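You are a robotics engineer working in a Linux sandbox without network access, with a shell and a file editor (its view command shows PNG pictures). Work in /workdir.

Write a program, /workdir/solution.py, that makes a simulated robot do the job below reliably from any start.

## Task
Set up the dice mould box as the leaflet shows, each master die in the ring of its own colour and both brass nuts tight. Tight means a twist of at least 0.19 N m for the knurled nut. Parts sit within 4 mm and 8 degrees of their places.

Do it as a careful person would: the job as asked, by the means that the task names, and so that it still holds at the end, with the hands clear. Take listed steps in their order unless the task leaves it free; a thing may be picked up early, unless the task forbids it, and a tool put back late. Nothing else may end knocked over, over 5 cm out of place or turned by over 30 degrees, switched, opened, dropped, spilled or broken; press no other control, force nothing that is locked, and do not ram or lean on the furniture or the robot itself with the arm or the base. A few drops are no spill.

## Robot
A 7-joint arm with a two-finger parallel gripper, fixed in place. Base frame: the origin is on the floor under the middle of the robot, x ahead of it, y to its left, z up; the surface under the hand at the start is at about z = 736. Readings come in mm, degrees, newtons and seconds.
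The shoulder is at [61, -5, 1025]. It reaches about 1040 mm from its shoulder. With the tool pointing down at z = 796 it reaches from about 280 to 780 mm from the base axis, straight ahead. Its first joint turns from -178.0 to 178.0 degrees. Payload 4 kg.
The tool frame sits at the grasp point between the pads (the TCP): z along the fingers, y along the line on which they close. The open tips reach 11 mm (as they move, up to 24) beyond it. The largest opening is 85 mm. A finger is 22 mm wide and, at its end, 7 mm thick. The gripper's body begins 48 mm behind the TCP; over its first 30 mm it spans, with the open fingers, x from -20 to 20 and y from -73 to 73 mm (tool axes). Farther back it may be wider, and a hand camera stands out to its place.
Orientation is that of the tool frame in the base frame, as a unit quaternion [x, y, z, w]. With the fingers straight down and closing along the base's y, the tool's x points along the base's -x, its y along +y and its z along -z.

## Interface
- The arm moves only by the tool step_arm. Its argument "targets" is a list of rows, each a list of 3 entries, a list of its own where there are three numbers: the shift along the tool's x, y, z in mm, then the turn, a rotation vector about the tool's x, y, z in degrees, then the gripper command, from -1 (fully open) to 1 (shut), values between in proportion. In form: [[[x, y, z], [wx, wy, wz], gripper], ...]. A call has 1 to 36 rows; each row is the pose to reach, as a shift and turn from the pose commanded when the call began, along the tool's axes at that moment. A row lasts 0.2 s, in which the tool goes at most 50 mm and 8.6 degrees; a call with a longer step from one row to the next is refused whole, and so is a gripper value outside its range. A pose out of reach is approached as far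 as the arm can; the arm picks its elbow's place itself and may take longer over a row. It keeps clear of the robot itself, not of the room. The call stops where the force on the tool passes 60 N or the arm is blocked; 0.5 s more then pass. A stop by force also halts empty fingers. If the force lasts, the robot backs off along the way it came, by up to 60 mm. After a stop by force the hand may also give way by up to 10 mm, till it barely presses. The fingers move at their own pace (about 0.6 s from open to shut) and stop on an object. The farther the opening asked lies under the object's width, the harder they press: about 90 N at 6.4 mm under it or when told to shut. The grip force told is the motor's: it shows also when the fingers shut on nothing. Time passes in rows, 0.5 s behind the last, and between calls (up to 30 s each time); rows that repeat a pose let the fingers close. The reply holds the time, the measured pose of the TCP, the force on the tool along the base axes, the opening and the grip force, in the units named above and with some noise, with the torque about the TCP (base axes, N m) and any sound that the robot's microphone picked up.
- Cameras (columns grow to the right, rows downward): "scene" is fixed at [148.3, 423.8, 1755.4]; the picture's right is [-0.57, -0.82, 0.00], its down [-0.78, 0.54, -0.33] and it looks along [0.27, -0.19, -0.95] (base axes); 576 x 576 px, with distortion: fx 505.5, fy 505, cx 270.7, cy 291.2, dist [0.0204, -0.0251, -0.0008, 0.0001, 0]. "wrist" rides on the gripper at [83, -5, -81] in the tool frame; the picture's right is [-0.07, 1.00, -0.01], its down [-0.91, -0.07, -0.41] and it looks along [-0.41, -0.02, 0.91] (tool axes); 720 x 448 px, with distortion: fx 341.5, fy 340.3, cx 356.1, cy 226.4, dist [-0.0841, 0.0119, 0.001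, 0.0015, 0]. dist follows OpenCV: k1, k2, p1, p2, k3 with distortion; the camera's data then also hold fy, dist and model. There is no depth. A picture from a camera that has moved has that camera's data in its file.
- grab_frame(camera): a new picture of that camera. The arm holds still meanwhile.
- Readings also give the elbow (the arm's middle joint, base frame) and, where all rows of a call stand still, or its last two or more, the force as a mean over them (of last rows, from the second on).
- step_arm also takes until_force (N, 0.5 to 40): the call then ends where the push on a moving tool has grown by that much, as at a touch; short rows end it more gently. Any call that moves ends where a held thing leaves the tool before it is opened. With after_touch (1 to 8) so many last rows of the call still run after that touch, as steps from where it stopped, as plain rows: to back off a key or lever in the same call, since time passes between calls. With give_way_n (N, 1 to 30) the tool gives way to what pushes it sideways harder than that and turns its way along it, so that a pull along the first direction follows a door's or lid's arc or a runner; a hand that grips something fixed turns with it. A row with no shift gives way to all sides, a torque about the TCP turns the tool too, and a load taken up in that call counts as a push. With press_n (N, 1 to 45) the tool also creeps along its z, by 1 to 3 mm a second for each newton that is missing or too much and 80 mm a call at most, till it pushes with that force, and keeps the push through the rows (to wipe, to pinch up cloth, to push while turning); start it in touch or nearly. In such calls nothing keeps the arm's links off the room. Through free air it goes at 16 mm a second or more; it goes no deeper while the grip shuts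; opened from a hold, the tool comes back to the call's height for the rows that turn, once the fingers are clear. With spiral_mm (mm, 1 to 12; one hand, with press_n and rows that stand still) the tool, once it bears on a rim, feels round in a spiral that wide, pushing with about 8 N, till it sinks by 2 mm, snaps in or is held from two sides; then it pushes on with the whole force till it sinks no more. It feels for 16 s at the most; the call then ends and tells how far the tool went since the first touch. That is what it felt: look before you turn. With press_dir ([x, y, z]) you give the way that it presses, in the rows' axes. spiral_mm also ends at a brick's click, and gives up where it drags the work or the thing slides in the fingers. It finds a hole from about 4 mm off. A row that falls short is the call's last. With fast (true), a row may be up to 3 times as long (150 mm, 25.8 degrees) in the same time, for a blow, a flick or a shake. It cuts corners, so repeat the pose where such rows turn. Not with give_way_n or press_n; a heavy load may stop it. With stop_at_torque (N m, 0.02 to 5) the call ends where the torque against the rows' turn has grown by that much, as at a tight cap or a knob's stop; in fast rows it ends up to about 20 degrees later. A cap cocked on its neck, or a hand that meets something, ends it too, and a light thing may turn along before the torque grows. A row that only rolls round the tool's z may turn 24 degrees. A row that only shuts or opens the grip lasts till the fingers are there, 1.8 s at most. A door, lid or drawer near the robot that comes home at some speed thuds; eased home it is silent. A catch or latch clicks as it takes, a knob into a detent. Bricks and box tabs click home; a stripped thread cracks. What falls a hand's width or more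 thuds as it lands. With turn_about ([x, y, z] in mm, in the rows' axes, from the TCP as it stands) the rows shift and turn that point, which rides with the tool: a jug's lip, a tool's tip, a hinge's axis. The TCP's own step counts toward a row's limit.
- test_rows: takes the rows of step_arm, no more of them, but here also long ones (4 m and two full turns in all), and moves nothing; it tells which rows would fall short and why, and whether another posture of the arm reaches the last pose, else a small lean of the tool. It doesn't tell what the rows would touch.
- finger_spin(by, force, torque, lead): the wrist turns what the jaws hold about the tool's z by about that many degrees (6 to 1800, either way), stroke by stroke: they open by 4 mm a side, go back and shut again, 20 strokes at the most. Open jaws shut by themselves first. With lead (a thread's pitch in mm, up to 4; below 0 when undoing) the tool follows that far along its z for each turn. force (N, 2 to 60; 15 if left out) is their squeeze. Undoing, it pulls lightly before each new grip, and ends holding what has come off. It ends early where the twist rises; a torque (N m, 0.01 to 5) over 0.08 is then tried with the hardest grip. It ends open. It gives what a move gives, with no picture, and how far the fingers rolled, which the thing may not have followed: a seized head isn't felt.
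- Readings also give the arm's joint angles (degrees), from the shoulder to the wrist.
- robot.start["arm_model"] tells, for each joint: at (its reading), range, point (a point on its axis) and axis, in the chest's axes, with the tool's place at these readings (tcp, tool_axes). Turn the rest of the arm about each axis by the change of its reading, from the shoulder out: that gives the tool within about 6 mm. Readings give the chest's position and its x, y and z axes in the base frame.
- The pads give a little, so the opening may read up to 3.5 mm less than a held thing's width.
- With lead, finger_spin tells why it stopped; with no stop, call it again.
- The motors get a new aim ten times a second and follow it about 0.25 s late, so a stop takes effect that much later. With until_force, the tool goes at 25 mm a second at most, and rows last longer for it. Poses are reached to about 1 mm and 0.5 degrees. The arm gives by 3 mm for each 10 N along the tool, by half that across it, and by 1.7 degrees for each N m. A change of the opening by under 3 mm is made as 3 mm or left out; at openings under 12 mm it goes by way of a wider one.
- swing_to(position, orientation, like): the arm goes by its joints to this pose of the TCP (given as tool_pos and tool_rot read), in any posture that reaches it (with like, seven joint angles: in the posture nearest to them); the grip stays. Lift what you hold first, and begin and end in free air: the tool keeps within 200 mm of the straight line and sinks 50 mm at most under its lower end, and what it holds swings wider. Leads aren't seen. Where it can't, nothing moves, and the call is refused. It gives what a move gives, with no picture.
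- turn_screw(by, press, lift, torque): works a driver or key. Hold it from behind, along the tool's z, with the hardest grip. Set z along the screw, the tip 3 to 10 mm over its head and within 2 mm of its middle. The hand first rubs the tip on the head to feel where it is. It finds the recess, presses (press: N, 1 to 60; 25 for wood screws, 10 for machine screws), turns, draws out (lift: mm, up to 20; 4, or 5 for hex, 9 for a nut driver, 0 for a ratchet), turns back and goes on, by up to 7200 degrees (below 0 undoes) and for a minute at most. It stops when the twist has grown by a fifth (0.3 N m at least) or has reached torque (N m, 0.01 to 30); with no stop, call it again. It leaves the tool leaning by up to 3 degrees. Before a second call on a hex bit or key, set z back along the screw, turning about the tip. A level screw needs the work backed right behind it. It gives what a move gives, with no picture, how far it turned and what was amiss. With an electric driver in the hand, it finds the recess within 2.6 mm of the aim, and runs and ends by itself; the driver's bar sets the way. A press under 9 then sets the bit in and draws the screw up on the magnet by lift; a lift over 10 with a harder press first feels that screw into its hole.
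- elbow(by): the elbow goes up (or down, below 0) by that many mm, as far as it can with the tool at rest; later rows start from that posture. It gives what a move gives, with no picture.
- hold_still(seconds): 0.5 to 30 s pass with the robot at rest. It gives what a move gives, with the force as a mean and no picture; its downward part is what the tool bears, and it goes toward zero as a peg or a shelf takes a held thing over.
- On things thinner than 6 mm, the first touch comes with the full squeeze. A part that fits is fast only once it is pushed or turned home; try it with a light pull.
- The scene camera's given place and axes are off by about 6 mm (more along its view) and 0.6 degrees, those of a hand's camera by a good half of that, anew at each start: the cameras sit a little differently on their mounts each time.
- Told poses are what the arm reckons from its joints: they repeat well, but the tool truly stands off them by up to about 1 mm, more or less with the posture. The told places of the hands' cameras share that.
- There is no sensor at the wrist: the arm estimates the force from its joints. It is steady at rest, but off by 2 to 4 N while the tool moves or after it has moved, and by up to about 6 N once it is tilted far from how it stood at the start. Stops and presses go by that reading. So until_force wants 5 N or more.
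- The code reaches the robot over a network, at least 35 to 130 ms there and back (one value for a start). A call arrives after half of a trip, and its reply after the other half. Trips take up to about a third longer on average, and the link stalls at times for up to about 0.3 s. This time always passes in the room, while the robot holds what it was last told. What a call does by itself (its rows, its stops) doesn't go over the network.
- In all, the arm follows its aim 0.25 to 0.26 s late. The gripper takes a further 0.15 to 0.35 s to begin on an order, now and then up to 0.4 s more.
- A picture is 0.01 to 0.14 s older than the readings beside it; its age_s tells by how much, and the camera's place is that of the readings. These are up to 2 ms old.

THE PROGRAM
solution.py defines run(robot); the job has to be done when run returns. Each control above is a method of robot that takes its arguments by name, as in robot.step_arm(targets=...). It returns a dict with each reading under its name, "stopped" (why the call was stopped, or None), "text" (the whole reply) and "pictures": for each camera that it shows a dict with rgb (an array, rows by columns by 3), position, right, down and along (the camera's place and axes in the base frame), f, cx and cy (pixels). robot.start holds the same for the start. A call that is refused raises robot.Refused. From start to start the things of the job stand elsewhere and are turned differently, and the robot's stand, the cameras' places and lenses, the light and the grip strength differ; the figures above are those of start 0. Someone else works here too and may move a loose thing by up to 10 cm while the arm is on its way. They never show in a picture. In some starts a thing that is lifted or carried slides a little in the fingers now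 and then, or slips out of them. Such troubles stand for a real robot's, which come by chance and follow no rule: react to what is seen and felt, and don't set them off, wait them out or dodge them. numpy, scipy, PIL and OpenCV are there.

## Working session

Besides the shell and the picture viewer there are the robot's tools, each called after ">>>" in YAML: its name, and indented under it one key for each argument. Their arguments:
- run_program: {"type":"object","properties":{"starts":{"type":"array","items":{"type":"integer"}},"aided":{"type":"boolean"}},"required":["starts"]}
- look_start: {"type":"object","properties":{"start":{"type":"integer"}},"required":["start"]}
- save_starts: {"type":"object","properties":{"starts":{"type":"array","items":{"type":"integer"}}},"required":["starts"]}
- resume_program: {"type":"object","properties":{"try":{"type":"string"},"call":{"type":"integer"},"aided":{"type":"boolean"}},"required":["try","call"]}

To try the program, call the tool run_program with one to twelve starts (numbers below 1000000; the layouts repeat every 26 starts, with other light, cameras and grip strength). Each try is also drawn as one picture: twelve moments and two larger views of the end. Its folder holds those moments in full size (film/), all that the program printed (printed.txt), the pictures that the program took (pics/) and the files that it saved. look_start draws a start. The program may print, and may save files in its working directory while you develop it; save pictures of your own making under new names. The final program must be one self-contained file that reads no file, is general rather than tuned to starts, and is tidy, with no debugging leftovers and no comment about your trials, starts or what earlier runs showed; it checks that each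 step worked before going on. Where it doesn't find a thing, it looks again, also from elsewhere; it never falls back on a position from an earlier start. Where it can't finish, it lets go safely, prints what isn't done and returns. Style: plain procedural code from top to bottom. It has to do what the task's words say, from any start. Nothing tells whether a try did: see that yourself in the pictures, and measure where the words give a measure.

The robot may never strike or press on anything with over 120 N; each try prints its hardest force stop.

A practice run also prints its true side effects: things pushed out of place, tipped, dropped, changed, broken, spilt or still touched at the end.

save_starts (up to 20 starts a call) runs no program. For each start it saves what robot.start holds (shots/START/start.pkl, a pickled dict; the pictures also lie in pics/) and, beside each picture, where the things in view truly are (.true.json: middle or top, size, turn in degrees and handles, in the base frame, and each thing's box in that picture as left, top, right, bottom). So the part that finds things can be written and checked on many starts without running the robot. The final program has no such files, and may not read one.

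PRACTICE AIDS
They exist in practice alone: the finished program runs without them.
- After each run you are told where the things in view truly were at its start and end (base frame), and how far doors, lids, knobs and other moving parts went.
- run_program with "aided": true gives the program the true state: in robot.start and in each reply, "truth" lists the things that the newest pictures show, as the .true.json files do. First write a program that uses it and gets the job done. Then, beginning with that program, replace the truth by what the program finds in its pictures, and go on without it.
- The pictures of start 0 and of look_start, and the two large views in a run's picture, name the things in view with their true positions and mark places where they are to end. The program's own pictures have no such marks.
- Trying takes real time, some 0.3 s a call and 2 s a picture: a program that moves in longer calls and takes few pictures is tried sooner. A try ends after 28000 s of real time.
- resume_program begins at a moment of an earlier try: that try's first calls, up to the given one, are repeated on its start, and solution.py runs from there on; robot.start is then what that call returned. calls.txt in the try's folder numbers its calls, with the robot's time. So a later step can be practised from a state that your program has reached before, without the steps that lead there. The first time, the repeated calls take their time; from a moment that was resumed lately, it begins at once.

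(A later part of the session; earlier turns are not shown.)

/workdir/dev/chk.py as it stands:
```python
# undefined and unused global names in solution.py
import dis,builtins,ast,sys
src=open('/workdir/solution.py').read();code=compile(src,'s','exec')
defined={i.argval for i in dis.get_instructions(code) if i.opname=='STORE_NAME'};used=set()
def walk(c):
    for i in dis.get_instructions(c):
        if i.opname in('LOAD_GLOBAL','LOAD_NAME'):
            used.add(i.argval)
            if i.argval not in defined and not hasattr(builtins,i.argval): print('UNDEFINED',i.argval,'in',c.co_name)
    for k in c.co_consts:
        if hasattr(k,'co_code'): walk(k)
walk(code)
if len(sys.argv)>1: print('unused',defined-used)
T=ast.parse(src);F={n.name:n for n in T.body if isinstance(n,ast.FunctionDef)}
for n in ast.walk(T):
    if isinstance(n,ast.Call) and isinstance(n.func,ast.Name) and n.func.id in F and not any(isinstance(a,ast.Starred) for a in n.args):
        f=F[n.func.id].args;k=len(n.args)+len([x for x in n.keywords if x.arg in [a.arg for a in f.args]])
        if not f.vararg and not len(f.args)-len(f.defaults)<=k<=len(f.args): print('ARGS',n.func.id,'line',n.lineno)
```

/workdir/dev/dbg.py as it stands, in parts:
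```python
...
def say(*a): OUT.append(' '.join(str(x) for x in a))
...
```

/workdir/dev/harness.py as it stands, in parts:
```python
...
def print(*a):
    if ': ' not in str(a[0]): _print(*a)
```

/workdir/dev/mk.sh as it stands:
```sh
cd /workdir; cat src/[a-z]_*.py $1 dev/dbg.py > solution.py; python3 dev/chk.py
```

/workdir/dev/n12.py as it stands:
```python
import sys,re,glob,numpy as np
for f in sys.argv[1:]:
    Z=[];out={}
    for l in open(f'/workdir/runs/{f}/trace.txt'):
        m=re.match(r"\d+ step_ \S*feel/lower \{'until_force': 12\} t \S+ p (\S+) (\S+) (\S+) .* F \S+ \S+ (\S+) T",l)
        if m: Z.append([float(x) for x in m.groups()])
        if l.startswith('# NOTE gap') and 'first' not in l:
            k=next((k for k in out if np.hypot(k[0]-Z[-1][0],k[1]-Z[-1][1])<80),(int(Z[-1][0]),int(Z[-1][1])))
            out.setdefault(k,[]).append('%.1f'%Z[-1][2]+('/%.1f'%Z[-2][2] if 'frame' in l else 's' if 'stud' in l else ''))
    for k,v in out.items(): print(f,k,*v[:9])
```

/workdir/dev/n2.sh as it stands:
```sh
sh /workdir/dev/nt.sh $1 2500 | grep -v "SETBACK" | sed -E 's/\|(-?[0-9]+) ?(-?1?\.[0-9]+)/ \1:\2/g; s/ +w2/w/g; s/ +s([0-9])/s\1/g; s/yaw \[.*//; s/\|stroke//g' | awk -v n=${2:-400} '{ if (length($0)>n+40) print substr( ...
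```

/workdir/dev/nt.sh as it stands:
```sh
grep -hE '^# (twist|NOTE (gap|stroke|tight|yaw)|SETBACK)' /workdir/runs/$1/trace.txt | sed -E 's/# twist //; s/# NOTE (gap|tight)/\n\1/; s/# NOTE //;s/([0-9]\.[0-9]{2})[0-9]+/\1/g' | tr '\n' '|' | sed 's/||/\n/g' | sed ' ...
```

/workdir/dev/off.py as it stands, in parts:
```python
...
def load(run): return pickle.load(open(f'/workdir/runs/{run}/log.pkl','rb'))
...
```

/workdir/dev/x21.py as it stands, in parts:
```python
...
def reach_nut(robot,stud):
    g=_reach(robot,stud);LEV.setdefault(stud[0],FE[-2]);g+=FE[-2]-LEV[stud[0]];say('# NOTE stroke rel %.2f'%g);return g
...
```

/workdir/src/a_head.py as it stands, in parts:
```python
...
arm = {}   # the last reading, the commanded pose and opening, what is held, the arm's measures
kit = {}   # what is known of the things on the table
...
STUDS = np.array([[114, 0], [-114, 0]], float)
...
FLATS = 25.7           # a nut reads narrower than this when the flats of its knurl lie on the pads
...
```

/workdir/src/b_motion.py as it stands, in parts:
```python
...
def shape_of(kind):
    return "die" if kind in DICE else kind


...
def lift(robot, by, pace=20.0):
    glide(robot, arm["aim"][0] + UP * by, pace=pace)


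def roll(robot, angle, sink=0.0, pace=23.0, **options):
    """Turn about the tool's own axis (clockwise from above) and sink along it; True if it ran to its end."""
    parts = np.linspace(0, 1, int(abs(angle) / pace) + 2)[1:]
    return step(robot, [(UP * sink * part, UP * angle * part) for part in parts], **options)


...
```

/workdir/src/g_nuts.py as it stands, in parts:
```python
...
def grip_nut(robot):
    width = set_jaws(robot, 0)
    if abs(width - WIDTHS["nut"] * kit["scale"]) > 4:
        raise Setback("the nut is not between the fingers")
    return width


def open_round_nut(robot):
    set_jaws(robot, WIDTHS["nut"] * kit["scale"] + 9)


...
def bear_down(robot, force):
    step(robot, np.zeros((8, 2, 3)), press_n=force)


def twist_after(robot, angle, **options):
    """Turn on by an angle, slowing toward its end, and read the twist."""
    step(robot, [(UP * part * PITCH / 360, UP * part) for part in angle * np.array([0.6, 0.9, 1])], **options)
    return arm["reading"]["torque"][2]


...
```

```bash
cd /workdir; for r in 045_start404 045_start400 043_start401; do echo == $r; sh dev/n2.sh $r 420; done
```

```text
== 045_start404
|gap 5.64 frame-.66 261 261 261 261 261 261 
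gap 1.34 frame-.46 248 
gap.44 frame-.36
gap 6.14 frame-.56 286 286 286 286 286 286 
gap 1.14 frame-.46 187 
gap.54 frame-.36
gap.84 frame-.46 26:-.06 34:.06 42:.03 50:-.02 58:-.03 66:-.08 74:.08 82:.02 90:.02 98:.09 106:-.05 114:-.05 122:.05 130:-.05 138:.07 146:.02 154:-.04 162:-.06 170:.07 178:.09 186:.07 194:.06 202:.05 210:.00 218:.02 226:.15 234:-.02 242:.04 250:.02 258:-.01 266:.03 274:.13 282:.03 
tight False 282-.05 idle.08.04 press 8 24.5 24.5 24.5
gap.14 frame-.56 17:.11 25:.14 28:.22 31:.15 34:.07 42:.29 45:.14 48:.36 51:.32 54:.32 57:.31 
tight True 57-.07 idle.08.05 press 8 24.5 24.5 24.5
gap-.06 frame.24 44:-.05 52:.01 60:.05 68:.09 76:.01 84:.09 92:.06 100:.04 108:.06 116:.05 124:.12 132:.04 140:.06 148:.12 156:.06 164:.00 172:.00 180:.04 188:.15 196:.10 199:.03 207:-.05 215:.13 223:.04 231:.00 239:.08 247:.16 250:.00 258:.02 266:.07 274:.41 277:.54 280:.46 
tight True 280.15 idle.11.07 press 8 24.5 24.5 25.5
gap.44 frame-.96 3:.00 6:-.35 9:-.38 12:-.23 15:-.22 18:-.27 21:-.24 24:-.27 32:.01 40:.03 48:.19 56:-.25 64:-.15 72:-.07 80:-.09 88:.08 96:.15 104:-.24 112:-.21 120:.12 128:-.07 136:-.06 144:.02 152:-.01 160:.09 168:.13
gap.04 frame-.36 3:.06 6:.12 9:.05 12:.03 15:-.04 18:.13 21:.02 24:-.04 32:.02 40:.15 48:-.06 56:.08 64:.12 72:.08 80:.12 88:.12 96:.24 104:.02 112:.10 120:.06 128:.03 136:.13 144:.16 152:.02 160:.01 168:.05|

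== 045_start400
|gap 4.86 frame.18 265 265 265 265 265 
gap 1.36 frame.08 255 
gap.66 frame.28
gap 5.16 frame.08 284 284 284 284 284 
gap 1.26 frame.18 225 
gap 1.06 frame-.02 164 
gap.46 frame-.02
gap.76 frame.18 8:-.09 16:-.06 24:-.11 32:-.06 40:.07 48:-.04 56:-.06 64:.02 72:.07 80:-.02 88:.11 96:.05 104:.01 112:.12 120:-.09 128:.03 136:-.02 144:.22 152:-.01 160:.01 168:.05 176:.00 184:-.02 192:.01 200:.02 208:.01 216:.01 224:.16 232:.33 235:.16 238:.40 241:.22 244:.26 247:.61 
tight True 247.73 idle-.09.06 press 19 24.0 24.0 24.4
gap.26 frame.08 26:.21 34:.02 42:.16 50:.09 53:-.02 61:.13 69:.12 72:.12 80:-.13 88:.15 96:.02 104:.07 112:.02 120:.07 128:.05 136:.10 144:.33 147:.15 150:-.00 158:.01 166:.24 169:.28 172:.05 175:.23 178:.09 181:.17 184:.20 187:.22 190:.17 193:.07 201:.31 204:.44 207:.18 210:.21 213:.28 216:.42 
tight True 216.27 idle-.14.06 press 19 24.4 24.0 24.0
gap.06 frame.18 3:-.50 6:-.81 9:-.74 12:-.65 15:-1.03 18:-.63 21:-.47 24:-.85 32:-.49 40:-.48 48:-.44 56:-.41 64:-.22 72:-.08 80:-.14 88:-.13 96:-.15 104:-.22 112:-.21 120:-.10 128:-.12 136:-.21 144:-.29 152:-.23 160:-.13 168:-.12
gap.16 frame-.12 3:-.66 6:-.75 9:-.48 12:-.58 15:-.83 18:-.58 21:-.65 24:-.74 32:-.52 40:-.47 48:-.32 56:-.44 64:-.17 72:-.42 80:-.30 88:-.15 96:-.15 104:-.19 112:-.20 120:-.11 128:-.21 136:-.15 144:-.12 152:-.21 160:-.20 168:-.17|

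== 043_start401
gap 5.82
gap 1.22 17:-.03 25:-.11 33:-.07 41:-.09 49:-.05 57:.03 65:-.09 73:-.06 81:-.07 89:-.04 97:-.01 105:.06 113:.06 121:.04 129:-.01 137:.01 145:.09 153:.04 161:.03 169:-.02 177:-.03 185:-.10 193:-.08 201:.03 209:.08 217:-.01 225:.04 233:-.01 241:-.05 249:-.06 257:.00 265:-.05 273:-.09 281:-.03 289:-.03|
gap.62 26:-.05 34:.04 42:.02 50:-.03 58:.03 66:.01 74:-.01 82:-.01 90:.14 98:.06 106:.01 114:.02 122:-.01 130:.07 138:.07 146:.12 154:.11 162:.12 170:.08 178:.04 186:.14 194:.18 197:.04 205:-.03 213:.01 221:.04 229:.04 237:.13 245:.19 248:.17 251:.22 254:.17 257:.05 265:-.03 273:.16 281:.20 284:.25 287:.29|
gap-.18 26:.12 34:1.18w4.8 37:1.14w4.8 40:1.07w4.8 43:.83w5.3 46:1.18w5.3 49:.98w5.3 52:1.10w5.5 55:1.06w5.5|
gap studtop -12.04
gap 6.22
gap 1.72
gap.82 35:-.01 43:.04 51:.05 59:.07 67:.04 75:-.02 83:.01 91:.04 99:.04 107:.01 115:.10 123:.09 131:.01 139:.14 147:.07 155:.07 163:.06 171:.02 179:.13 187:.04 195:.01 203:-.07 211:.03 219:-.03 227:.00 235:.11 243:.17 246:.04 254:-.06 262:.01 270:.06 278:.03 286:.14|
gap.22 26:.15 34:1.20w4.4 37:1.20w4.8 40:1.44w4.8|
```

```bash
cd /workdir; python3 dev/n11.py 049 042 044 040 035 | cut -c1-200; for r in 049_start401 049_start405; do echo == $r; sh dev/n2.sh $r 320; done; cat dev/x21.py dev/x17.py
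```

```text
040_start201 start 6.06 turns 6.58 slope -0.88 end 0.14 level 0.10 rel 0.04 maxT 0.29
040_start201 start 6.46 turns 6.44 slope -0.93 end 0.43 level 0.10 rel 0.33 maxT 0.45
040_start300 start 5.47 turns 6.13 slope -0.95 end -0.38 level -0.05 rel -0.33 maxT 0.73
040_start300 start 5.57 turns 5.94 slope -0.93 end 0.04 level -0.15 rel 0.19 maxT 0.52
040_start302 start 5.78 turns 5.97 slope -1.02 end -0.26 level -0.18 rel -0.08 maxT 0.50
040_start302 start 5.78 turns 5.91 slope -0.96 end 0.06 level -0.28 rel 0.34 maxT 0.66
042_start201 start 5.97 turns 7.33 slope -0.87 end -0.69 level 0.10 rel -0.79 maxT 0.62
042_start201 start 6.17 turns 6.95 slope -0.93 end -0.36 level 0.00 rel -0.36 maxT 0.75
044_start104 start 5.55 turns 9.74 slope -0.93 end -3.76 level -0.23 rel -3.53 maxT 0.80
== 049_start401
|gap first [-114.   .]
gap 6.39 frame-.60 rel 6.39
gap 6.69 frame-.70 rel 6.69 269 269 269 269 269 269 269 
gap 1.39 frame-.50 rel 1.59 163 163 
gap.49 frame-.50 rel.69
gap.19 frame-.20 rel.69 127:-.02  119:-.02  111:-.02  103:.02  95:-.02  87:.04  79:.01  71:.01  63:.02  55:-.03  47:-.03  39:.01  31:-.08  23:.10  15:-.01  7:-.04  -1:-.09  -9:-.10  -17:-.00  -25:-.11  -33:-.09  -41:-.00  -49:.04  -57:.11  -65:.19  -73:.15  -76:.12  -84:.07  -92:.04  -100:.08  -108:.06  -116:.14  -123:.21  -127:.16  -130:.14  -137:.21  
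gap-.51 frame-.30 rel-.11 119:.23  111:.31  108:.28  105:.27  102:.23  99:.28  96:.28  93:.37  90:.39  87:.29  84:.57  81:.52  78:.50  75:.71  72:.71  69:.59  66:.67  
gap 1.49 frame 3.70 rel 5.79 268 STOP
gap 2.19 frame 3.20 rel 5.99 279 STOP
gap 1.49 frame 3.50 rel 5.59 258 STOP
gap 1.89 frame 3.30 rel 5.79 268 STOP
gap 1.09 frame 3.80 rel 5.49 253 STOP
gap 1.29 frame 3.70 rel 5.59 258 STOP
gap 1.29 frame 3.80 rel 5.69 263 STOP
gap.99 frame 3.80 rel 5.39 248 STOP|

== 049_start405
|gap first [114.  .]
gap 5.15 frame.28 rel 5.15
gap 5.05 frame.18 rel 5.05 276 276 276 276 276 
gap 1.05 frame.38 rel 1.25 219 
gap.95 frame.38 rel 1.15 189 
gap.05 frame.38 rel.25
gap.25 frame.38 rel.45 ...  -1:-.02  -9:.05  -17:.07  -25:.07  -33:.03  -41:.07  -49:-.03  -57:.07  -64:-.07  -73:.17  -80:.22  -83:.23  -86:.17  -89:.16  -92:.23  -95:.20  -98:.28  -101:.29  -104:.31w4.4 -107:.30w4.4 -110:.42w4.4 -113:.40w4.4 -116:.34w4.4 -119:.39w4.4 -122:.53w4.4 -125:.38w4.4 -128:.49w4.4 -131:.43w4.4 -134:.45w4.4 -137:.49w4.4 
gap-.45 frame.38 rel-.25 128:.61w4.9 125:.68w4.9 122:.61w4.9 
gap 1.35 frame 3.68 rel 4.75 258 258 STOP
gap 1.05 frame 3.38 rel 4.15 277 STOP
gap.75 frame 3.58 rel 4.05 269 STOP
gap.65 frame 3.58 rel 3.95 261 STOP
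gap.55 frame 3.38 rel 3.65 238 STOP
gap.55 frame 3.38 rel 3.65 238 STOP
gap.75 frame 3.28 rel 3.75 246 STOP
gap.65 frame 3.38 rel 3.75 246 STOP|

def H(): return wrap(heading_of(tool_pose()[1])-bearing(tool_pose()[0]))
def rel(): return heading_of(tool_pose()[1])-kit['plate'][5]
def creep(robot,stud,left,limit,idle,most=4):
    press = arm["reading"]["grip_force"] / 4.5;bear_down(robot, press);T=[0,0];high=0;w0=arm["reading"]["gripper_width"];yaw=kit['plate'][5];first=None
    while H()>limit and high<most and T[-1]<1.2:
        a=3 if np.mean(T[-2:])>0.15 or left is not None and left<30 else 8;before=rel()
        T.append(twist_after(robot,a,press_n=press)-idle);w=arm["reading"]["gripper_width"];w0=min(w,w0)
        if T[-1]>0.2 or high: follow_plate(snapshot(robot),stud)
        sw=wrap(yaw-kit['plate'][5])
        if left is not None: left-=a
        hit=T[-1]>0.6 or w>w0+0.7 or sw>3
        if hit and first is None: first=before
        high+=hit
        say('# twist %.0f %.2f' % (H() if left is None else left, T[-1]),'w%.1f'%w if w>w0 else '','s%.0f'%sw if sw>1 else '')
    bear_down(robot,1);open_round_nut(robot)
    return first
def zero(robot): return np.mean([twist_after(robot, angle) for angle in (8, -8) * 6])

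_steps=steps;_reach=reach_nut;LEV={};_feel=feel;FE=[]
def feel(*a): FE.append(_feel(*a));return FE[-1]
def reach_nut(robot,stud):
    g=_reach(robot,stud);LEV.setdefault(stud[0],FE[-2]);g+=FE[-2]-LEV[stud[0]];say('# NOTE stroke rel %.2f'%g);return g
def flats(robot):
    for i in range(5):
        if grip_nut(robot) <= FLATS * kit["scale"]: break
        open_round_nut(robot);roll(robot, 9)
    grip_nut(robot)
def engage(robot,stud):
    reach_nut(robot,stud);flats(robot);roll(robot,225,.6);open_round_nut(robot);lift(robot,55)
def seat(robot,stud):
    for k in range(4):
        reach_nut(robot,stud);idle=zero(robot);flats(robot)
        h=creep(robot,stud,None,-135,idle,3);lift(robot,55)
        if h is not None: return True
def last(robot,stud): reach_nut(robot,stud);lift(robot,55)
def steps():
    A,B=STUDS[::1 if int(kit['plate'][0])%3 else -1];say('# NOTE gap first',A)
    return [s for s in _steps() if s[1] is fit_part and shape_of(s[2]) not in('die','cone')]+[('e',engage,B),('r',run_down,A),('s',seat,A),('r',run_down,B),('s',seat,B),('l',last,A),('l',last,B)]
ATTEMPTS=8
def reach(robot,stud):
    track_plate(look_at(robot, on_plate([*0.7 * stud, 0, 0])[:3], 300), kit["plate"])
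    scale, top = kit["scale"], on_plate([*stud, STUD_HEIGHT - SEAT_DEPTHS["nut"] + HEIGHTS["nut"]-2, 0])[:3]
    axes = hand(bearing(top) + STROKE / 2)
    foot = feel(robot, top, axes) - HEIGHTS["nut"] * scale
    gap=foot-on_plate([0, 0, FRAME_HEIGHT, 0])[2];say('# NOTE gap %.2f'%gap)
    set_jaws(robot, WIDTHS["nut"] * scale + 11)
    lower(robot, foot + PAD_HEIGHTS["nut"] * scale + tip_reach(WIDTHS["nut"]), force=9, pace=4)
    return gap
def run(robot):
    learn_arm(robot.start)
    scene = robot.start["pictures"]["scene"]
    middle = scene["position"] + np.array(scene["along"]) * (ROUGH_TABLE - scene["position"][2]) / scene["along"][2]
    kit.update(table=ROUGH_TABLE, middle=middle, scale=1.0, tallest=0.0, off_mat=np.zeros((0, 3)),loose=[], fitted=[], doubtful=[], surveys=0, misses=0, reviewed=False)
    persist(robot, "finding the kit", survey)
    for stud in STUDS:
        p=on_plate([*stud,STUD_HEIGHT,0])[:3];say('# NOTE gap studtop %.2f'%(feel(robot,p,hand(bearing(p)))-p[2]))
        persist(robot,*fitting([("nut", [*stud, STUD_HEIGHT - SEAT_DEPTHS["nut"], 0])])[0])
        for k in range(7):
            gap=reach(robot,stud)
            if gap>1.5:
                for i in range(int((gap-0.7)/0.8)):
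                    grip_nut(robot);roll(robot,288,0.8);open_round_nut(robot);roll(robot,-288)
                lift(robot,55);continue
            idle=np.mean([twist_after(robot, angle) for angle in (8, -8) * 5]);turned=0
            while grip_nut(robot) > FLATS * kit["scale"] and turned < 45:
                open_round_nut(robot);roll(robot, 9);turned += 9
            press = arm["reading"]["grip_force"] / 4.5;bear_down(robot, press);T=[0,0];high=0
            while turned<285 and high<8 and T[-1]<1.2:
                a=3 if np.mean(T[-2:])>0.12 else 8;turned+=a
                T.append(twist_after(robot,a,press_n=press)-idle);high+=T[-1]>0.3
                say('# twist %.0f %.2f' % (turned, T[-1]),'w%.1f'%arm["reading"]["gripper_width"] if high else '')
            bear_down(robot,1);open_round_nut(robot);lift(robot,55)
            r=robot.r.grab_frame(camera='wrist');robot.n+=1;say('# NOTE yaw',[t for t in r['truth'] if 'nut' in str(t) or 'plate' in str(t)])
            if high>=8 or T[-1]>=1.2 or gap<-1.5: breakTraceback (most recent call last):
  File "/workdir/dev/n11.py", line 8, in <module>
    t=l.split();g=float(t[3]);fr=float(t[5]) if len(t)>5 else 0
                  ~~~~~^^^^^^
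ValueError: could not convert string to float: 'first'
```

```bash
cd /workdir; cat src/f_handle.py
```

```text
# ---------------------------------------------------------------- taking and fitting parts

def pick_out(robot, kind, views):
    """A loose part of this kind whose pose is known, or None."""
    known = sorted((part for part in kit["loose"] if part["kind"] in lookalikes(kind)), key=lambda part: (part["kind"] != kind, -part["fitness"]))
    for part in strays(views, kind) + known:
        if not part["examined"]:
            examine(robot, part)
        if part["examined"] and part["kind"] == kind:
            return part
    return None


def choose(robot, kind):
    """Find a loose part of this kind, looking first where something went amiss and then over the whole table."""
    views = []
    while kit["doubtful"]:
        set_jaws(robot, 85)
        views.append(look_at(robot, np.r_[kit["doubtful"].pop()[:2], kit["table"]], 380))
    note_parts(views)
    part = pick_out(robot, kind, views) or pick_out(robot, kind, survey(robot))
    if not part:
        raise Setback("it was not found")
    return part


def pose_seen(view, part):
    """The pose of a part by the last picture before it is taken; None if it has gone."""
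    kind, guess = part["kind"], part["pose"]
    if not upright(guess):
        return guess
    if is_round(kind):
        pose, merit = locate([view], kind, guess, 18)
        return pose if merit > CREDIBLE else None
    if kind == "frame":
        pose, share = fit([view], warmth, frame_edges, guess, [3, 3, 0.3, 0, 0, 2, 0], (7, 4, 2))
        say('# frame', pose - guess, share)
        return pose if share > 0.6 else None
    pose, share = fit([view], coolness, lambda view, pose: wall_edges(kind, guess), guess, [1, 1, 0, 0, 0, 0.5, 0])
    say('# wall', pose - guess, share)
    return pose if share > 0.5 else guess


def take(robot, part, grip):
    """Look at the part from close by, grip it and lift it."""
    position, axes = grip["position"], grip["axes"]
    set_jaws(robot, grip["opening"])
    travel(robot, position - 50 * axes[:, 2], axes)
    pose = pose_seen(snapshot(robot), part)
    if pose is None:
        forget(part)
        kit["doubtful"].append(part["pose"][:3])
        raise Setback("it is not where it was seen")
    swivel = turn([0, 0, pose[5] - part["pose"][5]])
    position, axes = pose[:3] + swivel @ (position - part["pose"][:3]), swivel @ axes
    position[2], part["pose"] = grip["position"][2], pose
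    if np.linalg.norm(position - grip["position"]) > 3 and awkwardness(position, axes, grip["opening"], obstacles(part)) > grip["cost"] + 10:
        raise Setback("it has to be taken from another side")
    glide(robot, position - 36 * axes[:, 2], axes)
    glide(robot, position, pace=5, until_force=9)
    if np.linalg.norm(arm["aim"][0] - position) < 2:
        width = set_jaws(robot, grip["width"] - 6)
        if -3.6 < width - grip["width"] < (8 if is_round(part["kind"]) and not upright(pose) else 3) and arm["reading"]["grip_force"] > 15:
            reached, reached_axes = tool_pose()
            origin = (pose[:3] - reached) @ reached_axes
            origin[1] = (pose[:3] - position) @ axes[:, 1]
            arm["held"] = dict(part=part, width=width, axes=axes.T @ axes_of(pose), origin=origin)
    forget(part)
    kit["misses"] = 0 if arm["held"] else kit["misses"] + 1
    if not arm["held"]:
        kit["doubtful"].append(pose[:3])
        raise Setback("the fingers did not get hold of it")
    lift(robot, 20, pace=7)


def tool_for(point, heading, grip):
    """The tool pose that brings the held part to rest on a point."""
    axes = hand(heading, grip["last_tilt"]) @ grip["hold"] @ arm["held"]["axes"].T
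    return point + UP * grip["rise"] - axes @ arm["held"]["origin"], axes


def release(robot, direction):
    """Open the fingers and draw them away."""
    width, arm["held"] = arm["held"]["width"], None
    set_jaws(robot, width + 8)
    glide(robot, arm["aim"][0] + 55 * direction, pace=20)


def set_down(robot, position, axes, depth=0.0):
    """Lower the held part till it rests, at about this tool pose, on the mat or in a slot of this depth, and leave it there."""
    in_slot = depth > 1
    travel(robot, position + UP * (70 if in_slot else 20), axes)
    if arm["held"]["part"]["kind"] in WALLS: snapshot(robot)  #DBG
    if in_slot:
        lead_in(robot, position, depth, 3.0)
    else:
        lower(robot, position[2] - 4, force=5, pace=2)
    part, pose = arm["held"]["part"], held_pose()
    if in_slot:
        right_way_up = np.sign(axes_of(pose)[2, 2] + 0.5)
        pose = pose_from(position + axes @ arm["held"]["origin"], axes @ arm["held"]["axes"] * [1, right_way_up, right_way_up])
    release(robot, -axes[:, 2])
    kit["tallest"] = body(part["kind"], pose)[:, 2].max()
    kit["loose"].append(dict(part, pose=pose, fitness=9, examined=in_slot))


def drag(robot, part):
    """Shift a part that the fingers cannot get round into the open with their shut tips."""
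    position, axes, shift = plan_dragging(part)
    say('# NOTE drag', shift)
    set_jaws(robot, 0)
    travel(robot, position + UP * 30, axes)
    forget(part)
    kit["doubtful"].append(middle_of(part) + shift / 2)
    kit["misses"] = 0
    if is_round(part["kind"]):
        lower(robot, position[2] - 8, force=5, pace=2)
        glide(robot, arm["aim"][0] + shift, pace=2, press_n=6, press_dir=(-UP @ axes).tolist())
    else:
        lower(robot, position[2], force=5, pace=2)
        glide(robot, arm["aim"][0] + shift, pace=3, until_force=12)
    lift(robot, 40)


def rearrange(robot, part):
    grip = kit["misses"] < 3 and plan_rearranging(part)
    if grip:
        take(robot, part, grip)
        set_down(robot, *tool_for(grip["point"], grip["heading"], grip), floor_at(grip["point"]) - grip["point"][2])
    else:
        drag(robot, part)


def check_hold(view):
    """See how the frame or a die hangs in the fingers. A die, which the jaws centre, also shows how far the camera sits to the side."""
    kind, guess = arm["held"]["part"]["kind"], held_pose()
    position, axes = tool_pose()
    if kind == "frame":
        pose, share = max((fit([view], warmth, frame_edges, guess, [3, 3, 4, 3, 4, 1, 0], reaches)
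                           for reaches in ((5, 3, 2), (16, 12, 8, 5, 3, 2))), key=lambda result: result[1])
        say('# hold', pose - guess, share)
        if share < 0.5:
            raise Setback("it has slid in the fingers")
        arm["held"].update(origin=(pose[:3] - position) @ axes, axes=axes.T @ axes_of(pose))
    elif kind in DICE:
        pose, share = fit([view], lambda view: contrast(view, kind, guess, False),
                          lambda view, pose: round_edges(view, pose, kind), guess, [3, 3, 0, 0, 0, 0, 0], (8, 4, 2))
        ahead, aside, _ = (pose - guess)[:3] @ axes
        say('# hold', (pose - guess)[:3] @ axes, round(share, 2))
        if share > 0.7 and abs(aside) < 2:
            arm["mount_error"][0] -= aside / (1.2 + len(kit["fitted"]))
            arm["held"]["origin"][0] += ahead * (abs(ahead) > 1.8)


def lead_in(robot, home, depth, entry):
    """Lower the held part toward the tool position at which it is home, till it is in its seat by more than entry.

    Where it meets the rim, it is lifted and tried a little to the side, along a widening spiral.
    """
    rim, deepest, best, index = home[2] + depth, np.inf, 0, 0
    for trial in range(1, 40):
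        height = lower(robot, rim + 3, force=7, pace=4)
        if height < rim + 5:
            height = lower(robot, home[2] - 4, force=7, pace=1.2)
        say('# short', round(height - home[2], 1), trial, (tool_pose()[0] - home) @ tool_pose()[1])
        if height < rim - entry:
            return
        rim = max(rim, height) if height < home[2] + depth + 8 else rim
        deepest, best = (height, index) if height < deepest or index == best else (deepest, best)
        index = best if deepest < rim - entry else trial
        lift(robot, max(rim - height, 0) + 4, pace=4)
        glide(robot, np.r_[home[:2], arm["aim"][0][2]] + 0.5 * np.sqrt(index) * along(137.5 * index))
    raise Setback("it did not go into its seat")


def in_place(robot, view, part):
    """Whether a fitted round part stands in its place, by this picture or by one more; if not, it counts as lost."""
    pose = on_plate(part["place"])
    say('# stands %.2f' % match_silhouette([view], part["kind"], [pose], 3)[1])
    if match_silhouette([view], part["kind"], [pose], 3)[1] > 0.35 or \
            match_silhouette([look_at(robot, pose[:3], 260, 50)], part["kind"], [pose], 3)[1] > 0.35:
        return True
    kit["fitted"] = [other for other in kit["fitted"] if other is not part]
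    kit["doubtful"].append(pose[:3])
    return False


def feel(robot, point, axes):
    """Press on a surface at about this point with the shut finger tips; returns its height."""
    position = point + UP * tip_reach(0)
    set_jaws(robot, 0)
    travel(robot, position + UP * 30, axes)
    lower(robot, position[2] + 9, force=7, pace=5)
    height = lower(robot, position[2] - 12, force=12, pace=1.5) - tip_reach(0)
    lift(robot, 20)
    return height


def press_wall(robot, kind, place):
    """Press a wall home and check by touch how high it stands."""
    pose = on_plate(place)
    top = placed(pose, UP * WALL_HEIGHT / 2)
    proud = feel(robot, top, hand(heading_of(arm["aim"][1]))) - top[2]
    say('# NOTE proud', round(proud, 1))
    lift(robot, 20)
    if proud > 2:
        kit["loose"].append(dict(kind=kind, pose=np.r_[pose[:3] + UP * proud, pose[3:]], fitness=9, examined=True))
    if not -3 < proud <= 2:
        kit["doubtful"].append(pose[:3])
        raise Setback("it does not stand in its groove")


def line_up(robot, seat, side, grip, hover):
    """Bring the held part above its seat and aim it by a picture; returns the tool position at which it is home."""
    for _ in range(3):
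        home, axes = tool_for(on_plate(seat)[:3], kit["plate"][5] + side, grip)
        travel(robot, home + UP * 85, axes)
        lower(robot, home[2] + hover, force=9, pace=5)
        view = snapshot(robot)
        check_hold(view)
        if track_plate(view, kit["plate"]):
            home, axes = tool_for(on_plate(seat)[:3], kit["plate"][5] + side, grip)
            glide(robot, np.r_[home[:2], arm["aim"][0][2]], axes)
            return home
        find_plate_again(robot)
    raise Setback("the plate could not be made out")


def is_fitted(place):
    return any(np.array_equal(part["place"], place) for part in kit["fitted"])


def fit_part(robot, kind, place):
    """One attempt to bring a part of this kind to its place, [x, y, z, yaw]; False if it was only made ready for that."""
    if is_fitted(place):
        return True
    part, shape, scale = choose(robot, kind), shape_of(kind), kit["scale"]
    seat = np.add(place, [0, 0, np.vstack(pieces(kind))[:, 2].min(), 0])
    ways, sides, tilts = (crosswise(part), range(0, 360, 15), [0]) if is_round(kind) else (by_faces(part), (0, 180), range(0, 46, 5))
    if kind == "nut":
        sides = azimuth(place) + np.array([0, -45, 45])
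    goals = [(on_plate(seat)[:3] + UP * SHORTFALL, on_plate(seat)[5] + side) for side in sides]
    grip = upright(part["pose"]) and plan(part, ways, tilts, PAD_HEIGHTS[shape] * scale, goals)
    if not grip:
        rearrange(robot, part)
        return False
    take(robot, part, grip)
    depth = SEAT_DEPTHS[shape] * scale
    home = line_up(robot, seat, grip["heading"] - kit["plate"][5], grip, 16 + (WALL_HEIGHT * scale if kind == "short wall" else depth))
    lead_in(robot, home, depth, 3.0 if kind in WALLS else depth - SHORTFALL * scale)
    release(robot, UP)
    if kind in WALLS:
        press_wall(robot, kind, place)
    kit["fitted"].append(dict(kind=kind, place=place))
    view = snapshot(robot)
    track_plate(view, kit["plate"])
    if is_round(kind) and not in_place(robot, view, kit["fitted"][-1]):
        raise Setback("it does not stand in its place")
    return True


def review(robot):
    """Look whether all dice and cones still stand in their places, unless nothing has gone amiss since the last look."""
    if kit["reviewed"]:
        return
    set_jaws(robot, 85)
    view = look_at(robot, kit["plate"][:3], 260)
    if not track_plate(view, kit["plate"]):
        find_plate_again(robot)
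    for part in kit["fitted"]:
        if is_round(part["kind"]):
            in_place(robot, view, part)
    kit["reviewed"] = True


def let_go(robot):
    """Free the hand after a setback: a held part is put down on a clear patch of the mat."""
    if not arm["held"]:
        set_jaws(robot, max(arm["opening"], arm["reading"]["gripper_width"] + 4))
    lift(robot, 20, pace=7)
    if arm["held"]:
        part, pose, (position, axes), points = arm["held"]["part"], held_pose(), tool_pose(), obstacles()
        offset = position - np.r_[pose[:2], body(part["kind"], pose)[:, 2].min()]
        choices = []
        for spot, side in product(free_spots(part), range(-120, 121, 30)):
            swivel = turn([0, 0, bearing(spot) + side - heading_of(axes)])
            choices.append((spot + swivel @ offset, swivel @ axes))
        set_down(robot, *min(choices, key=lambda choice: awkwardness(*choice, arm["held"]["width"] + 8, points)))


def persist(robot, name, action, *arguments):
    """Repeat an action till it tells of success, freeing the hand after each setback; False if it never does."""
    if not (action is fit_part and is_fitted(arguments[1]) or action is review): say('## ', name, arm['reading']['clock'])  #DBG
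    for _ in range(ATTEMPTS):
        try:
            if arm["held"]:
                let_go(robot)
            if action(robot, *arguments) is not False:
                return True
        except (Setback, robot.Refused) as setback:
            print(f"{name}: {setback}")
            say('# SETBACK', name, setback)
            kit["reviewed"] = False
            with suppress(Setback, robot.Refused):
                let_go(robot)
    return False
```

```bash
cd /workdir; for r in 044_start104 042_start201; do echo == $r; sh dev/n2.sh $r 260; done; python3 dev/n12.py 044_start104 042_start201 043_start401 041_start401 049_start401; cat dev/x16.py
```

```text
== 044_start104
|gap 5.78 frame-.23 268 268 268 268 268 268 
gap 1.78 frame-.33 192 192 
gap.68 frame-.23
gap.98 frame-.53 118:- ...  78:-.00  70:-.01  62:.08  54:.04  46:-.00  38:-.02  30:.04  22:-.12  14:-.05  6:-.05  -2:.03  -10:.15  -18:.11  -26:.02  -34:.01  -42:.03  -50:.02  -58:-.00  -66:.01  -74:-.00  -82:.01  -90:-.04  -98:.02  -106:-.07  -114:-.07  -122:-.02  -130:-.10  -138:-.04  
gap.18 frame-.53 127:- ... 3  87:-.01  79:.03  71:-.01  63:.08  55:-.01  47:.00  39:.00  31:.05  23:.05  15:.14  7:.08  -1:.08  -9:-.01  -17:-.04  -25:.00  -33:.08  -41:.08  -49:.08  -57:.02  -65:.00  -73:.03  -81:-.01  -89:.10  -97:.15  -105:.02  -113:.02  -121:.04  -129:.08  -137:.11  
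gap -1.52 frame.57 127:.11  119:.14  111:.00  103:.09  95:-.01  87:.03  79:-.03  71:-.05  64:.24  56:.79s4
gap -1.72 frame.47 back 24.0 24.0 back 24.0 23.7 back 23.7 23.7 back 23.7 23.7
gap-.82 frame-.33
gap -6.12 frame-.13|

== 042_start201
|gap 5.87 frame.10 272 272 272 272 272 272 
gap 1.77 frame.10 189 189 
gap.97 frame-.10 134 
gap.67 frame-.10
gap 6.17 frame-.00 288 288 288 288 288 288 
gap 1.77 frame.10 189 189 
gap.57 frame-.00
gap.57 frame.10 17:.01 25:.03 33:-.10 41:-.11 49:-.15 57:-.15 65:-.10 73:.15 81:-.06 89:.10 97:-.08 105:-.07 113:.02 121:.00 129:-.22 137:.11 145:.09 153:.07 161:.10 169:-.03 177:.05 185:.01 193:.09 201:-.03 209:.13 217:.16 220:.16 223:.05 231:.28 234:-.04 237:.11 245:.28 248:.30 251:.55 254:.42 
tight True 254-.02 idle-.08.09 press 10 23.2 23.2 23.5 257:.45w3.5 260:.39w3.5 263:.59w3.5 266:.42w4.0 269:.30w4.0 272:.42w4.3 275:.36w4.3 278:.52w4.8 281:.36w4.8 284:.36w5.1 287:.37w5.1 290:.31w5.1 293:.21w5.1 296:.10w5.1 299:.06w4.8 302:.06w4.3 305:.00w4.3
gap-.03 frame-.10 8:.71 
tight True 8-.00 idle- ... 16w5.1 32:-.03w4.8 35:.17w4.8 38:.13w4.3 41:-.12w4.0 44:.03w3.5 47:.35w3.2 50:.40w3.5 53:.61w3.5 56:.27w4.0 59:.41w4.3 62:.51w4.3 65:.51w4.8 68:.36w4.8 71:.20w4.8 74:.15w4.8 77:.16w4.8 80:.07w4.8 83:.20w4.8 86:.34w4.8 89:.27w4.8 92:.22w4.8 95:.21w4.8 98:.17w4.8
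gap.27 frame.40 17:.18 ... 75:.02 83:-.01 91:.13 99:.07 107:.02 115:.07 123:.08 131:.06 139:.05 147:.27 150:.13 153:.15 156:.36 159:.20 162:.26 165:.18 168:.07 171:.10 179:.04 187:.02 195:.19 203:.16 206:.34 209:.18 212:.07 215:.09 223:.24 226:.24 229:.19 232:.00 240:.11 248:.51 251:.72 
tight True 251.22 idle-.11.09 press 10 23.5 23.2 24.0 254:.50w4.3 257:.50w4.8 260:.46w4.8 263:.32w5.1 266:.20w5.1 269:.25w5.1 272:.09w5.1 275:.33w4.8 278:.07w4.8 281:-.01w4.3 284:.12w4.0 287:.07w3.5 290:.19w3.2 293:.49w3.5 296:.57w4.0 299:.50w4.3 302:.55w4.3 305:.41w4.8
gap.17 frame-.10 26:.55 29:.47 
tight True 29.13 idle- ... :.12w4.8 56:.04w4.3 59:-.06w4.0 62:-.07w3.5 65:.18w3.2 68:.57w3.5 71:.86w4.0 74:.59w4.3 77:.72w4.3 80:.34w4.8 83:.55w4.8 86:.43w5.1 89:.15w5.1 92:.08w5.1 95:.14w4.8 98:-.08w4.8 101:.18w4.3 104:.06w4.0 107:-.00w3.5 110:.32w3.2 113:.65w3.2 116:.80w3.5 119:.68w4.0
gap.27 frame-.20 44:.67 
tight True 44.13 idle- ... 4.8 71:-.03w4.8 74:.06w4.3 77:-.10w4.0 80:-.02w3.5 83:.52w3.2 86:.56w3.5 89:.72w4.0 92:.63w4.3 95:.53w4.3 98:.48w4.8 101:.33w4.8 104:.26w5.1 107:.24w5.1 110:.38w4.8 113:.24w4.8 116:.22w4.8 119:.22w4.3 122:.19w4.0 125:.16w3.5 128:.19w3.5 131:.54w3.2 134:.26w3.2|

044_start104 (382, 119) 851.1/827.7 847.0/827.6 846.0/827.7 846.0/827.4 845.2/827.4 844.6/828.5 844.3/828.4
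044_start104 (597, 136) 844.4/827.6 839.3/827.8
042_start201 (570, 107) 848.4/825.1 844.3/825.1 843.3/824.9 843.0/824.9 843.1/825.1 842.3/824.9 842.5/824.8
042_start201 (523, 313) 848.6/825.0 844.3/825.1 843.0/825.0 843.1/825.4 842.5/824.9
043_start401 (574, -31) 836.0s 848.8 844.2 843.6 842.8
043_start401 (526, 184) 824.5s 849.2 844.7 843.8 843.2
041_start401 (576, -30) 848.9/824.6 844.2/824.5 843.4/824.5 843.6/824.6 842.9/824.5
041_start401 (525, 184) 849.0/824.6 844.4/824.6 843.6/824.7 843.6/824.7
049_start401 (574, -30) 849.0/824.4 848.4/828.7 848.6/828.2 848.2/828.5 848.4/828.3 848.1/828.8 848.2/828.7 848.3/828.8 848.0/828.8
049_start401 (525, 184) 849.2/824.3 844.1/824.5 843.2/824.5 843.2/824.8 842.4/824.7
def tighten(robot, stud):
    """Turn a nut on in short steps, for one stroke at most; True once it has borne more than the twist that is asked.

    That is so when the mean of the last readings is over it by more than their noise, or when the nut's knurl forces
    the jaws apart. The hand bears down meanwhile, so that the loose plate does not swing along too soon.
    """
    reach_nut(robot, stud)
    idle = [twist_after(robot, angle) for angle in (8, -8) * 10]
    noise, yaw, turned = max(np.std(idle), 0.06), kit["plate"][5], 0
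    while grip_nut(robot) > FLATS * kit["scale"] and turned < 45:
        open_round_nut(robot)
        roll(robot, 9)
        turned += 9
    press = arm["reading"]["grip_force"] / 4.5
    bear_down(robot, press)
    widths, twists, swung, tight = [arm["reading"]["gripper_width"]], [0.0], 0.0, False
    while not tight and turned < STROKE - 10 and swung < 12:
        angle = 1 if swung > 1.5 else 3 if np.mean(twists[-2:]) > 0.12 else 8
        twists.append(twist_after(robot, angle, press_n=press) - np.mean(idle))
        widths.append(arm["reading"]["gripper_width"])
        follow_plate(snapshot(robot), stud)
        turned, swung = turned + angle, wrap(yaw - kit["plate"][5])
        doubt = (3 if swung < 6 else 1) * noise
        tight = widths[-1] > min(widths) + 0.7 or any(np.mean(twists[-count:]) > TIGHT + doubt * np.sqrt(2 / count + 1 / len(idle))
                                                      for count in range(3, len(twists)))
        say('# twist %.0f %.2f' % (turned, twists[-1]), '%.0f' % swung if swung > 1 else '')
    say('# NOTE tight', tight, turned, swung, 'idle %.2f %.2f' % (np.mean(idle), np.std(idle)), 'press %.0f' % press, widths[0], min(widths), widths[-1])
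    for i in range(30 if tight else 0):
        if turned>STROKE+15: tight=False;break
        tw=twist_after(robot, 3, press_n=press)-np.mean(idle);turned+=3
        follow_plate(snapshot(robot), stud);swung=wrap(yaw - kit["plate"][5])
        say('# twist %.0f %.2f' % (turned, tw), 's%.0f' % swung if swung > 1 else '', 'w%.1f'%arm["reading"]["gripper_width"])
        if swung>10 or tw>1.3: break
    bear_down(robot, 1)
    open_round_nut(robot)
    lift(robot, 55)
    return bool(tight)

def run(robot):
    restore(robot);S=steps()[-4:]
    for s in S+S[-2:-1]:
        persist(robot,*s)
ATTEMPTS=5
```

```bash
cd /workdir; ls runs/050_start401; for r in 046 047 048 050; do echo == $r; head -2 runs/${r}_start401/calls.txt | cut -c1-150; wc -l runs/${r}_start401/calls.txt; head -1 runs/${r}_start401/trace.txt | cut -c1-200; sh dev/n2.sh ${r}_start401 420; done; grep -n "NOTE gap" runs/043_start401/trace.txt; grep -m1 "NOTE yaw" runs/043_start401/trace.txt | cut -c1-600
```

```text
calls.txt
film
film.png
log.pkl
printed.txt
solution.py
trace.txt
== 046
1 7.0 s swing_to
2 7.1 s grab_frame
640 runs/046_start401/calls.txt
1 hold_ restore {'seconds': 0.5} t 994.9 p 594.9 193.3 885.2 h 124.1 0.1 0.1 F -0.8 0.3 0.2 T -0.06 -0.19 -0.02 w 34.5 0.1
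|gap-.18 3:-.13 6:-.15 9:-.13 12:-.12 15:-.09 18:-.04 21:-.05 24:-.09 32:-.06 40:.06 48:-.02 56:.07 64:.01 72:-.17 80:.01 88:.06 96:.02 104:-.06 112:-.09 120:-.12 128:-.11 136:-.14 144:-.18 152:-.12 160:-.14 168:-.03
gap.22 3:-.38 6:-.28 9:-.21 12:-.18 15:-.16 18:-.12 21:-.08 24:.01 32:.02 40:-.05 48:-.13 56:-.13 64:-.11 72:-.06 80:-.13 88:-.11 96:-.05 104:-.20 112:-.21 120:-.14 128:-.10 136:-.10 144:-.12 152:-.14 160:-.02 168:.04|

== 047
1 7.0 s swing_to
2 7.1 s grab_frame
355 runs/047_start401/calls.txt
1 hold_ restore {'seconds': 0.5} t 597.9 p 575.7 -32.5 832.6 h 114.7 0.1 0.1 F -7.5 0.7 18.9 T -0.06 -0.23 0.11 w 24.4 79.5
3-.31 6:-.36 9:-.33 12:-.22 15:-.19 18:-.18 21:-.14 24:-.16 32:-.19 40:-.14 48:-.15 56:-.05 64:-.08 72:-.08 80:-.07 88:-.02 96:-.04 104:-.20 112:-.11 120:-.10 128:-.10 136:-.11 144:-.11 152:-.11 160:-.12 168:-.11|

== 048
1 7.0 s swing_to
2 7.1 s grab_frame
316 runs/048_start401/calls.txt
1 hold_ restore {'seconds': 0.5} t 538.0 p 575.5 -31.3 832.8 h -116.4 -0.2 0.1 F -3.9 2.8 17.7 T -0.17 0.16 -0.07 w 24.4 79.5
3.01 6:-.02 9:.01 12:.06 15:.10 18:.12 21:.10 24:.17 32:.03 40:-.08 48:-.11 56:-.09 64:-.14 72:-.12 80:-.07 88:-.06 96:-.03 104:-.08 112:-.16 120:-.14 128:-.08 136:-.08 144:-.11 152:-.10 160:-.05 168:-.17|

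== 050
1 7.0 s swing_to
2 7.1 s grab_frame
302 runs/050_start401/calls.txt
1 hold_ restore {'seconds': 0.5} t 521.5 p 575.0 -31.5 833.1 h -29.5 -0.1 -0.1 F -8.1 2.0 17.8 T -0.29 -0.06 -0.03 w 24.4 79.5
3-.05 6:-.01 9:-.13 12:-.20 15:-.18 18:-.16 21:-.14 24:-.03 32:-.01 40:-.10 48:-.07 56:-.13 64:-.23 72:-.23 80:-.05 88:-.07 96:-.06 104:.00 112:.10 120:.05 128:-.02 136:.08 144:-.01 152:-.11 160:-.12 168:-.08|

50:# NOTE gap studtop -0.36
154:# NOTE gap 5.82
192:# NOTE gap 1.22
294:# NOTE gap 0.62
405:# NOTE gap -0.18
454:# NOTE gap studtop -12.04
509:# NOTE gap 6.22
547:# NOTE gap 1.72
565:# NOTE gap 0.82
669:# NOTE gap 0.22
# NOTE yaw [{'name': 'mould plate', 'centre': [550.0, 77.0, 771.0], 'size': [248.0, 132.0, 81.0], 'yaw': -77.0, 'tilt': 0, 'foot_top_z': [731.0, 812.0]}]
```

```bash
cd /workdir; python3 - <<'E'
import pickle,glob
for r in sorted(glob.glob('runs/041_*'))+['runs/045_start104']:
    L=pickle.load(open(r+'/log.pkl','rb'));print(r,L[0][3]['focal'],max(e[2]['grip_force'] for e in L))
E
df -h /workdir | tail -1; du -sh runs
```

```text
runs/041_start400 352.5 86.4
runs/041_start401 367.0 80.4
runs/041_start402 392.4 55.4
runs/041_start403 316.6 62.3
runs/041_start404 340.5 38.5
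runs/041_start405 385.6 53.5
runs/041_start406 339.0 82.4
runs/041_start407 366.0 89.4
runs/041_start408 358.6 52.6
runs/041_start409 429.0 85.5
runs/041_start410 381.5 53.3
runs/041_start411 374.4 85.5
runs/045_start104 348.3 77.4
/dev/vda        252G   20G   62G  25% /
18G	runs
```

```bash
cd /workdir; cat > dev/x22.py <<'E'
_steps=steps
def flats(robot):
    for i in range(5):
        if grip_nut(robot) <= FLATS * kit["scale"]: break
        open_round_nut(robot);roll(robot, 9)
    grip_nut(robot)
def undo(robot,stud):
    reach_nut(robot,stud);roll(robot,250);idle=np.mean([twist_after(robot, angle) for angle in (8, -8) * 5]);flats(robot)
    press = arm["reading"]["grip_force"] / 4.5;bear_down(robot, press);t=0
    for a in [1]*6+[3]*6+[8]*20:
        t+=a;say('# twist %.0f %.2f'%(t,twist_after(robot,-a,press_n=press)-idle))
    bear_down(robot,1);open_round_nut(robot);lift(robot,55)
def part_way(robot,stud):
    reach_nut(robot,stud)
    for i in range(3):
        grip_nut(robot);roll(robot,270,.75,stop_at_torque=0.35);open_round_nut(robot);roll(robot,-270)
    lift(robot,55)
def to_touch(robot,stud):
    g=np.mean([reach_nut(robot,stud)+0*(lift(robot,55) or 0),reach_nut(robot,stud)]);a=360*(g-0.3)
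    if a>10: grip_nut(robot);roll(robot,a,a/360,stop_at_torque=0.35);open_round_nut(robot);say('# NOTE stroke %.0f'%a)
    lift(robot,55)
def steps():
    A,B=STUDS;f=arm['focal']
    S=[s for s in _steps() if s[1] is not review and not (s[1] is fit_part and shape_of(s[2]) in('die','cone'))]
    if f==392.4: return S[:-4]+[('p',part_way,A),('undo',undo,A),('p',part_way,B),('undo',undo,B)]
    if f==316.6: return S[:-2]+[('undo',undo,A),('undo',undo,B)]
    if f in(381.5,374.4,348.3): return S[:-2]+[('t',to_touch,B),('t',to_touch,A)]+S[-2:]+S[-2:]+[('undo',undo,A)]
    return S+[('undo',undo,B)]
ATTEMPTS=8
E
sh dev/mk.sh dev/x22.py
```

```text
(no output)
```

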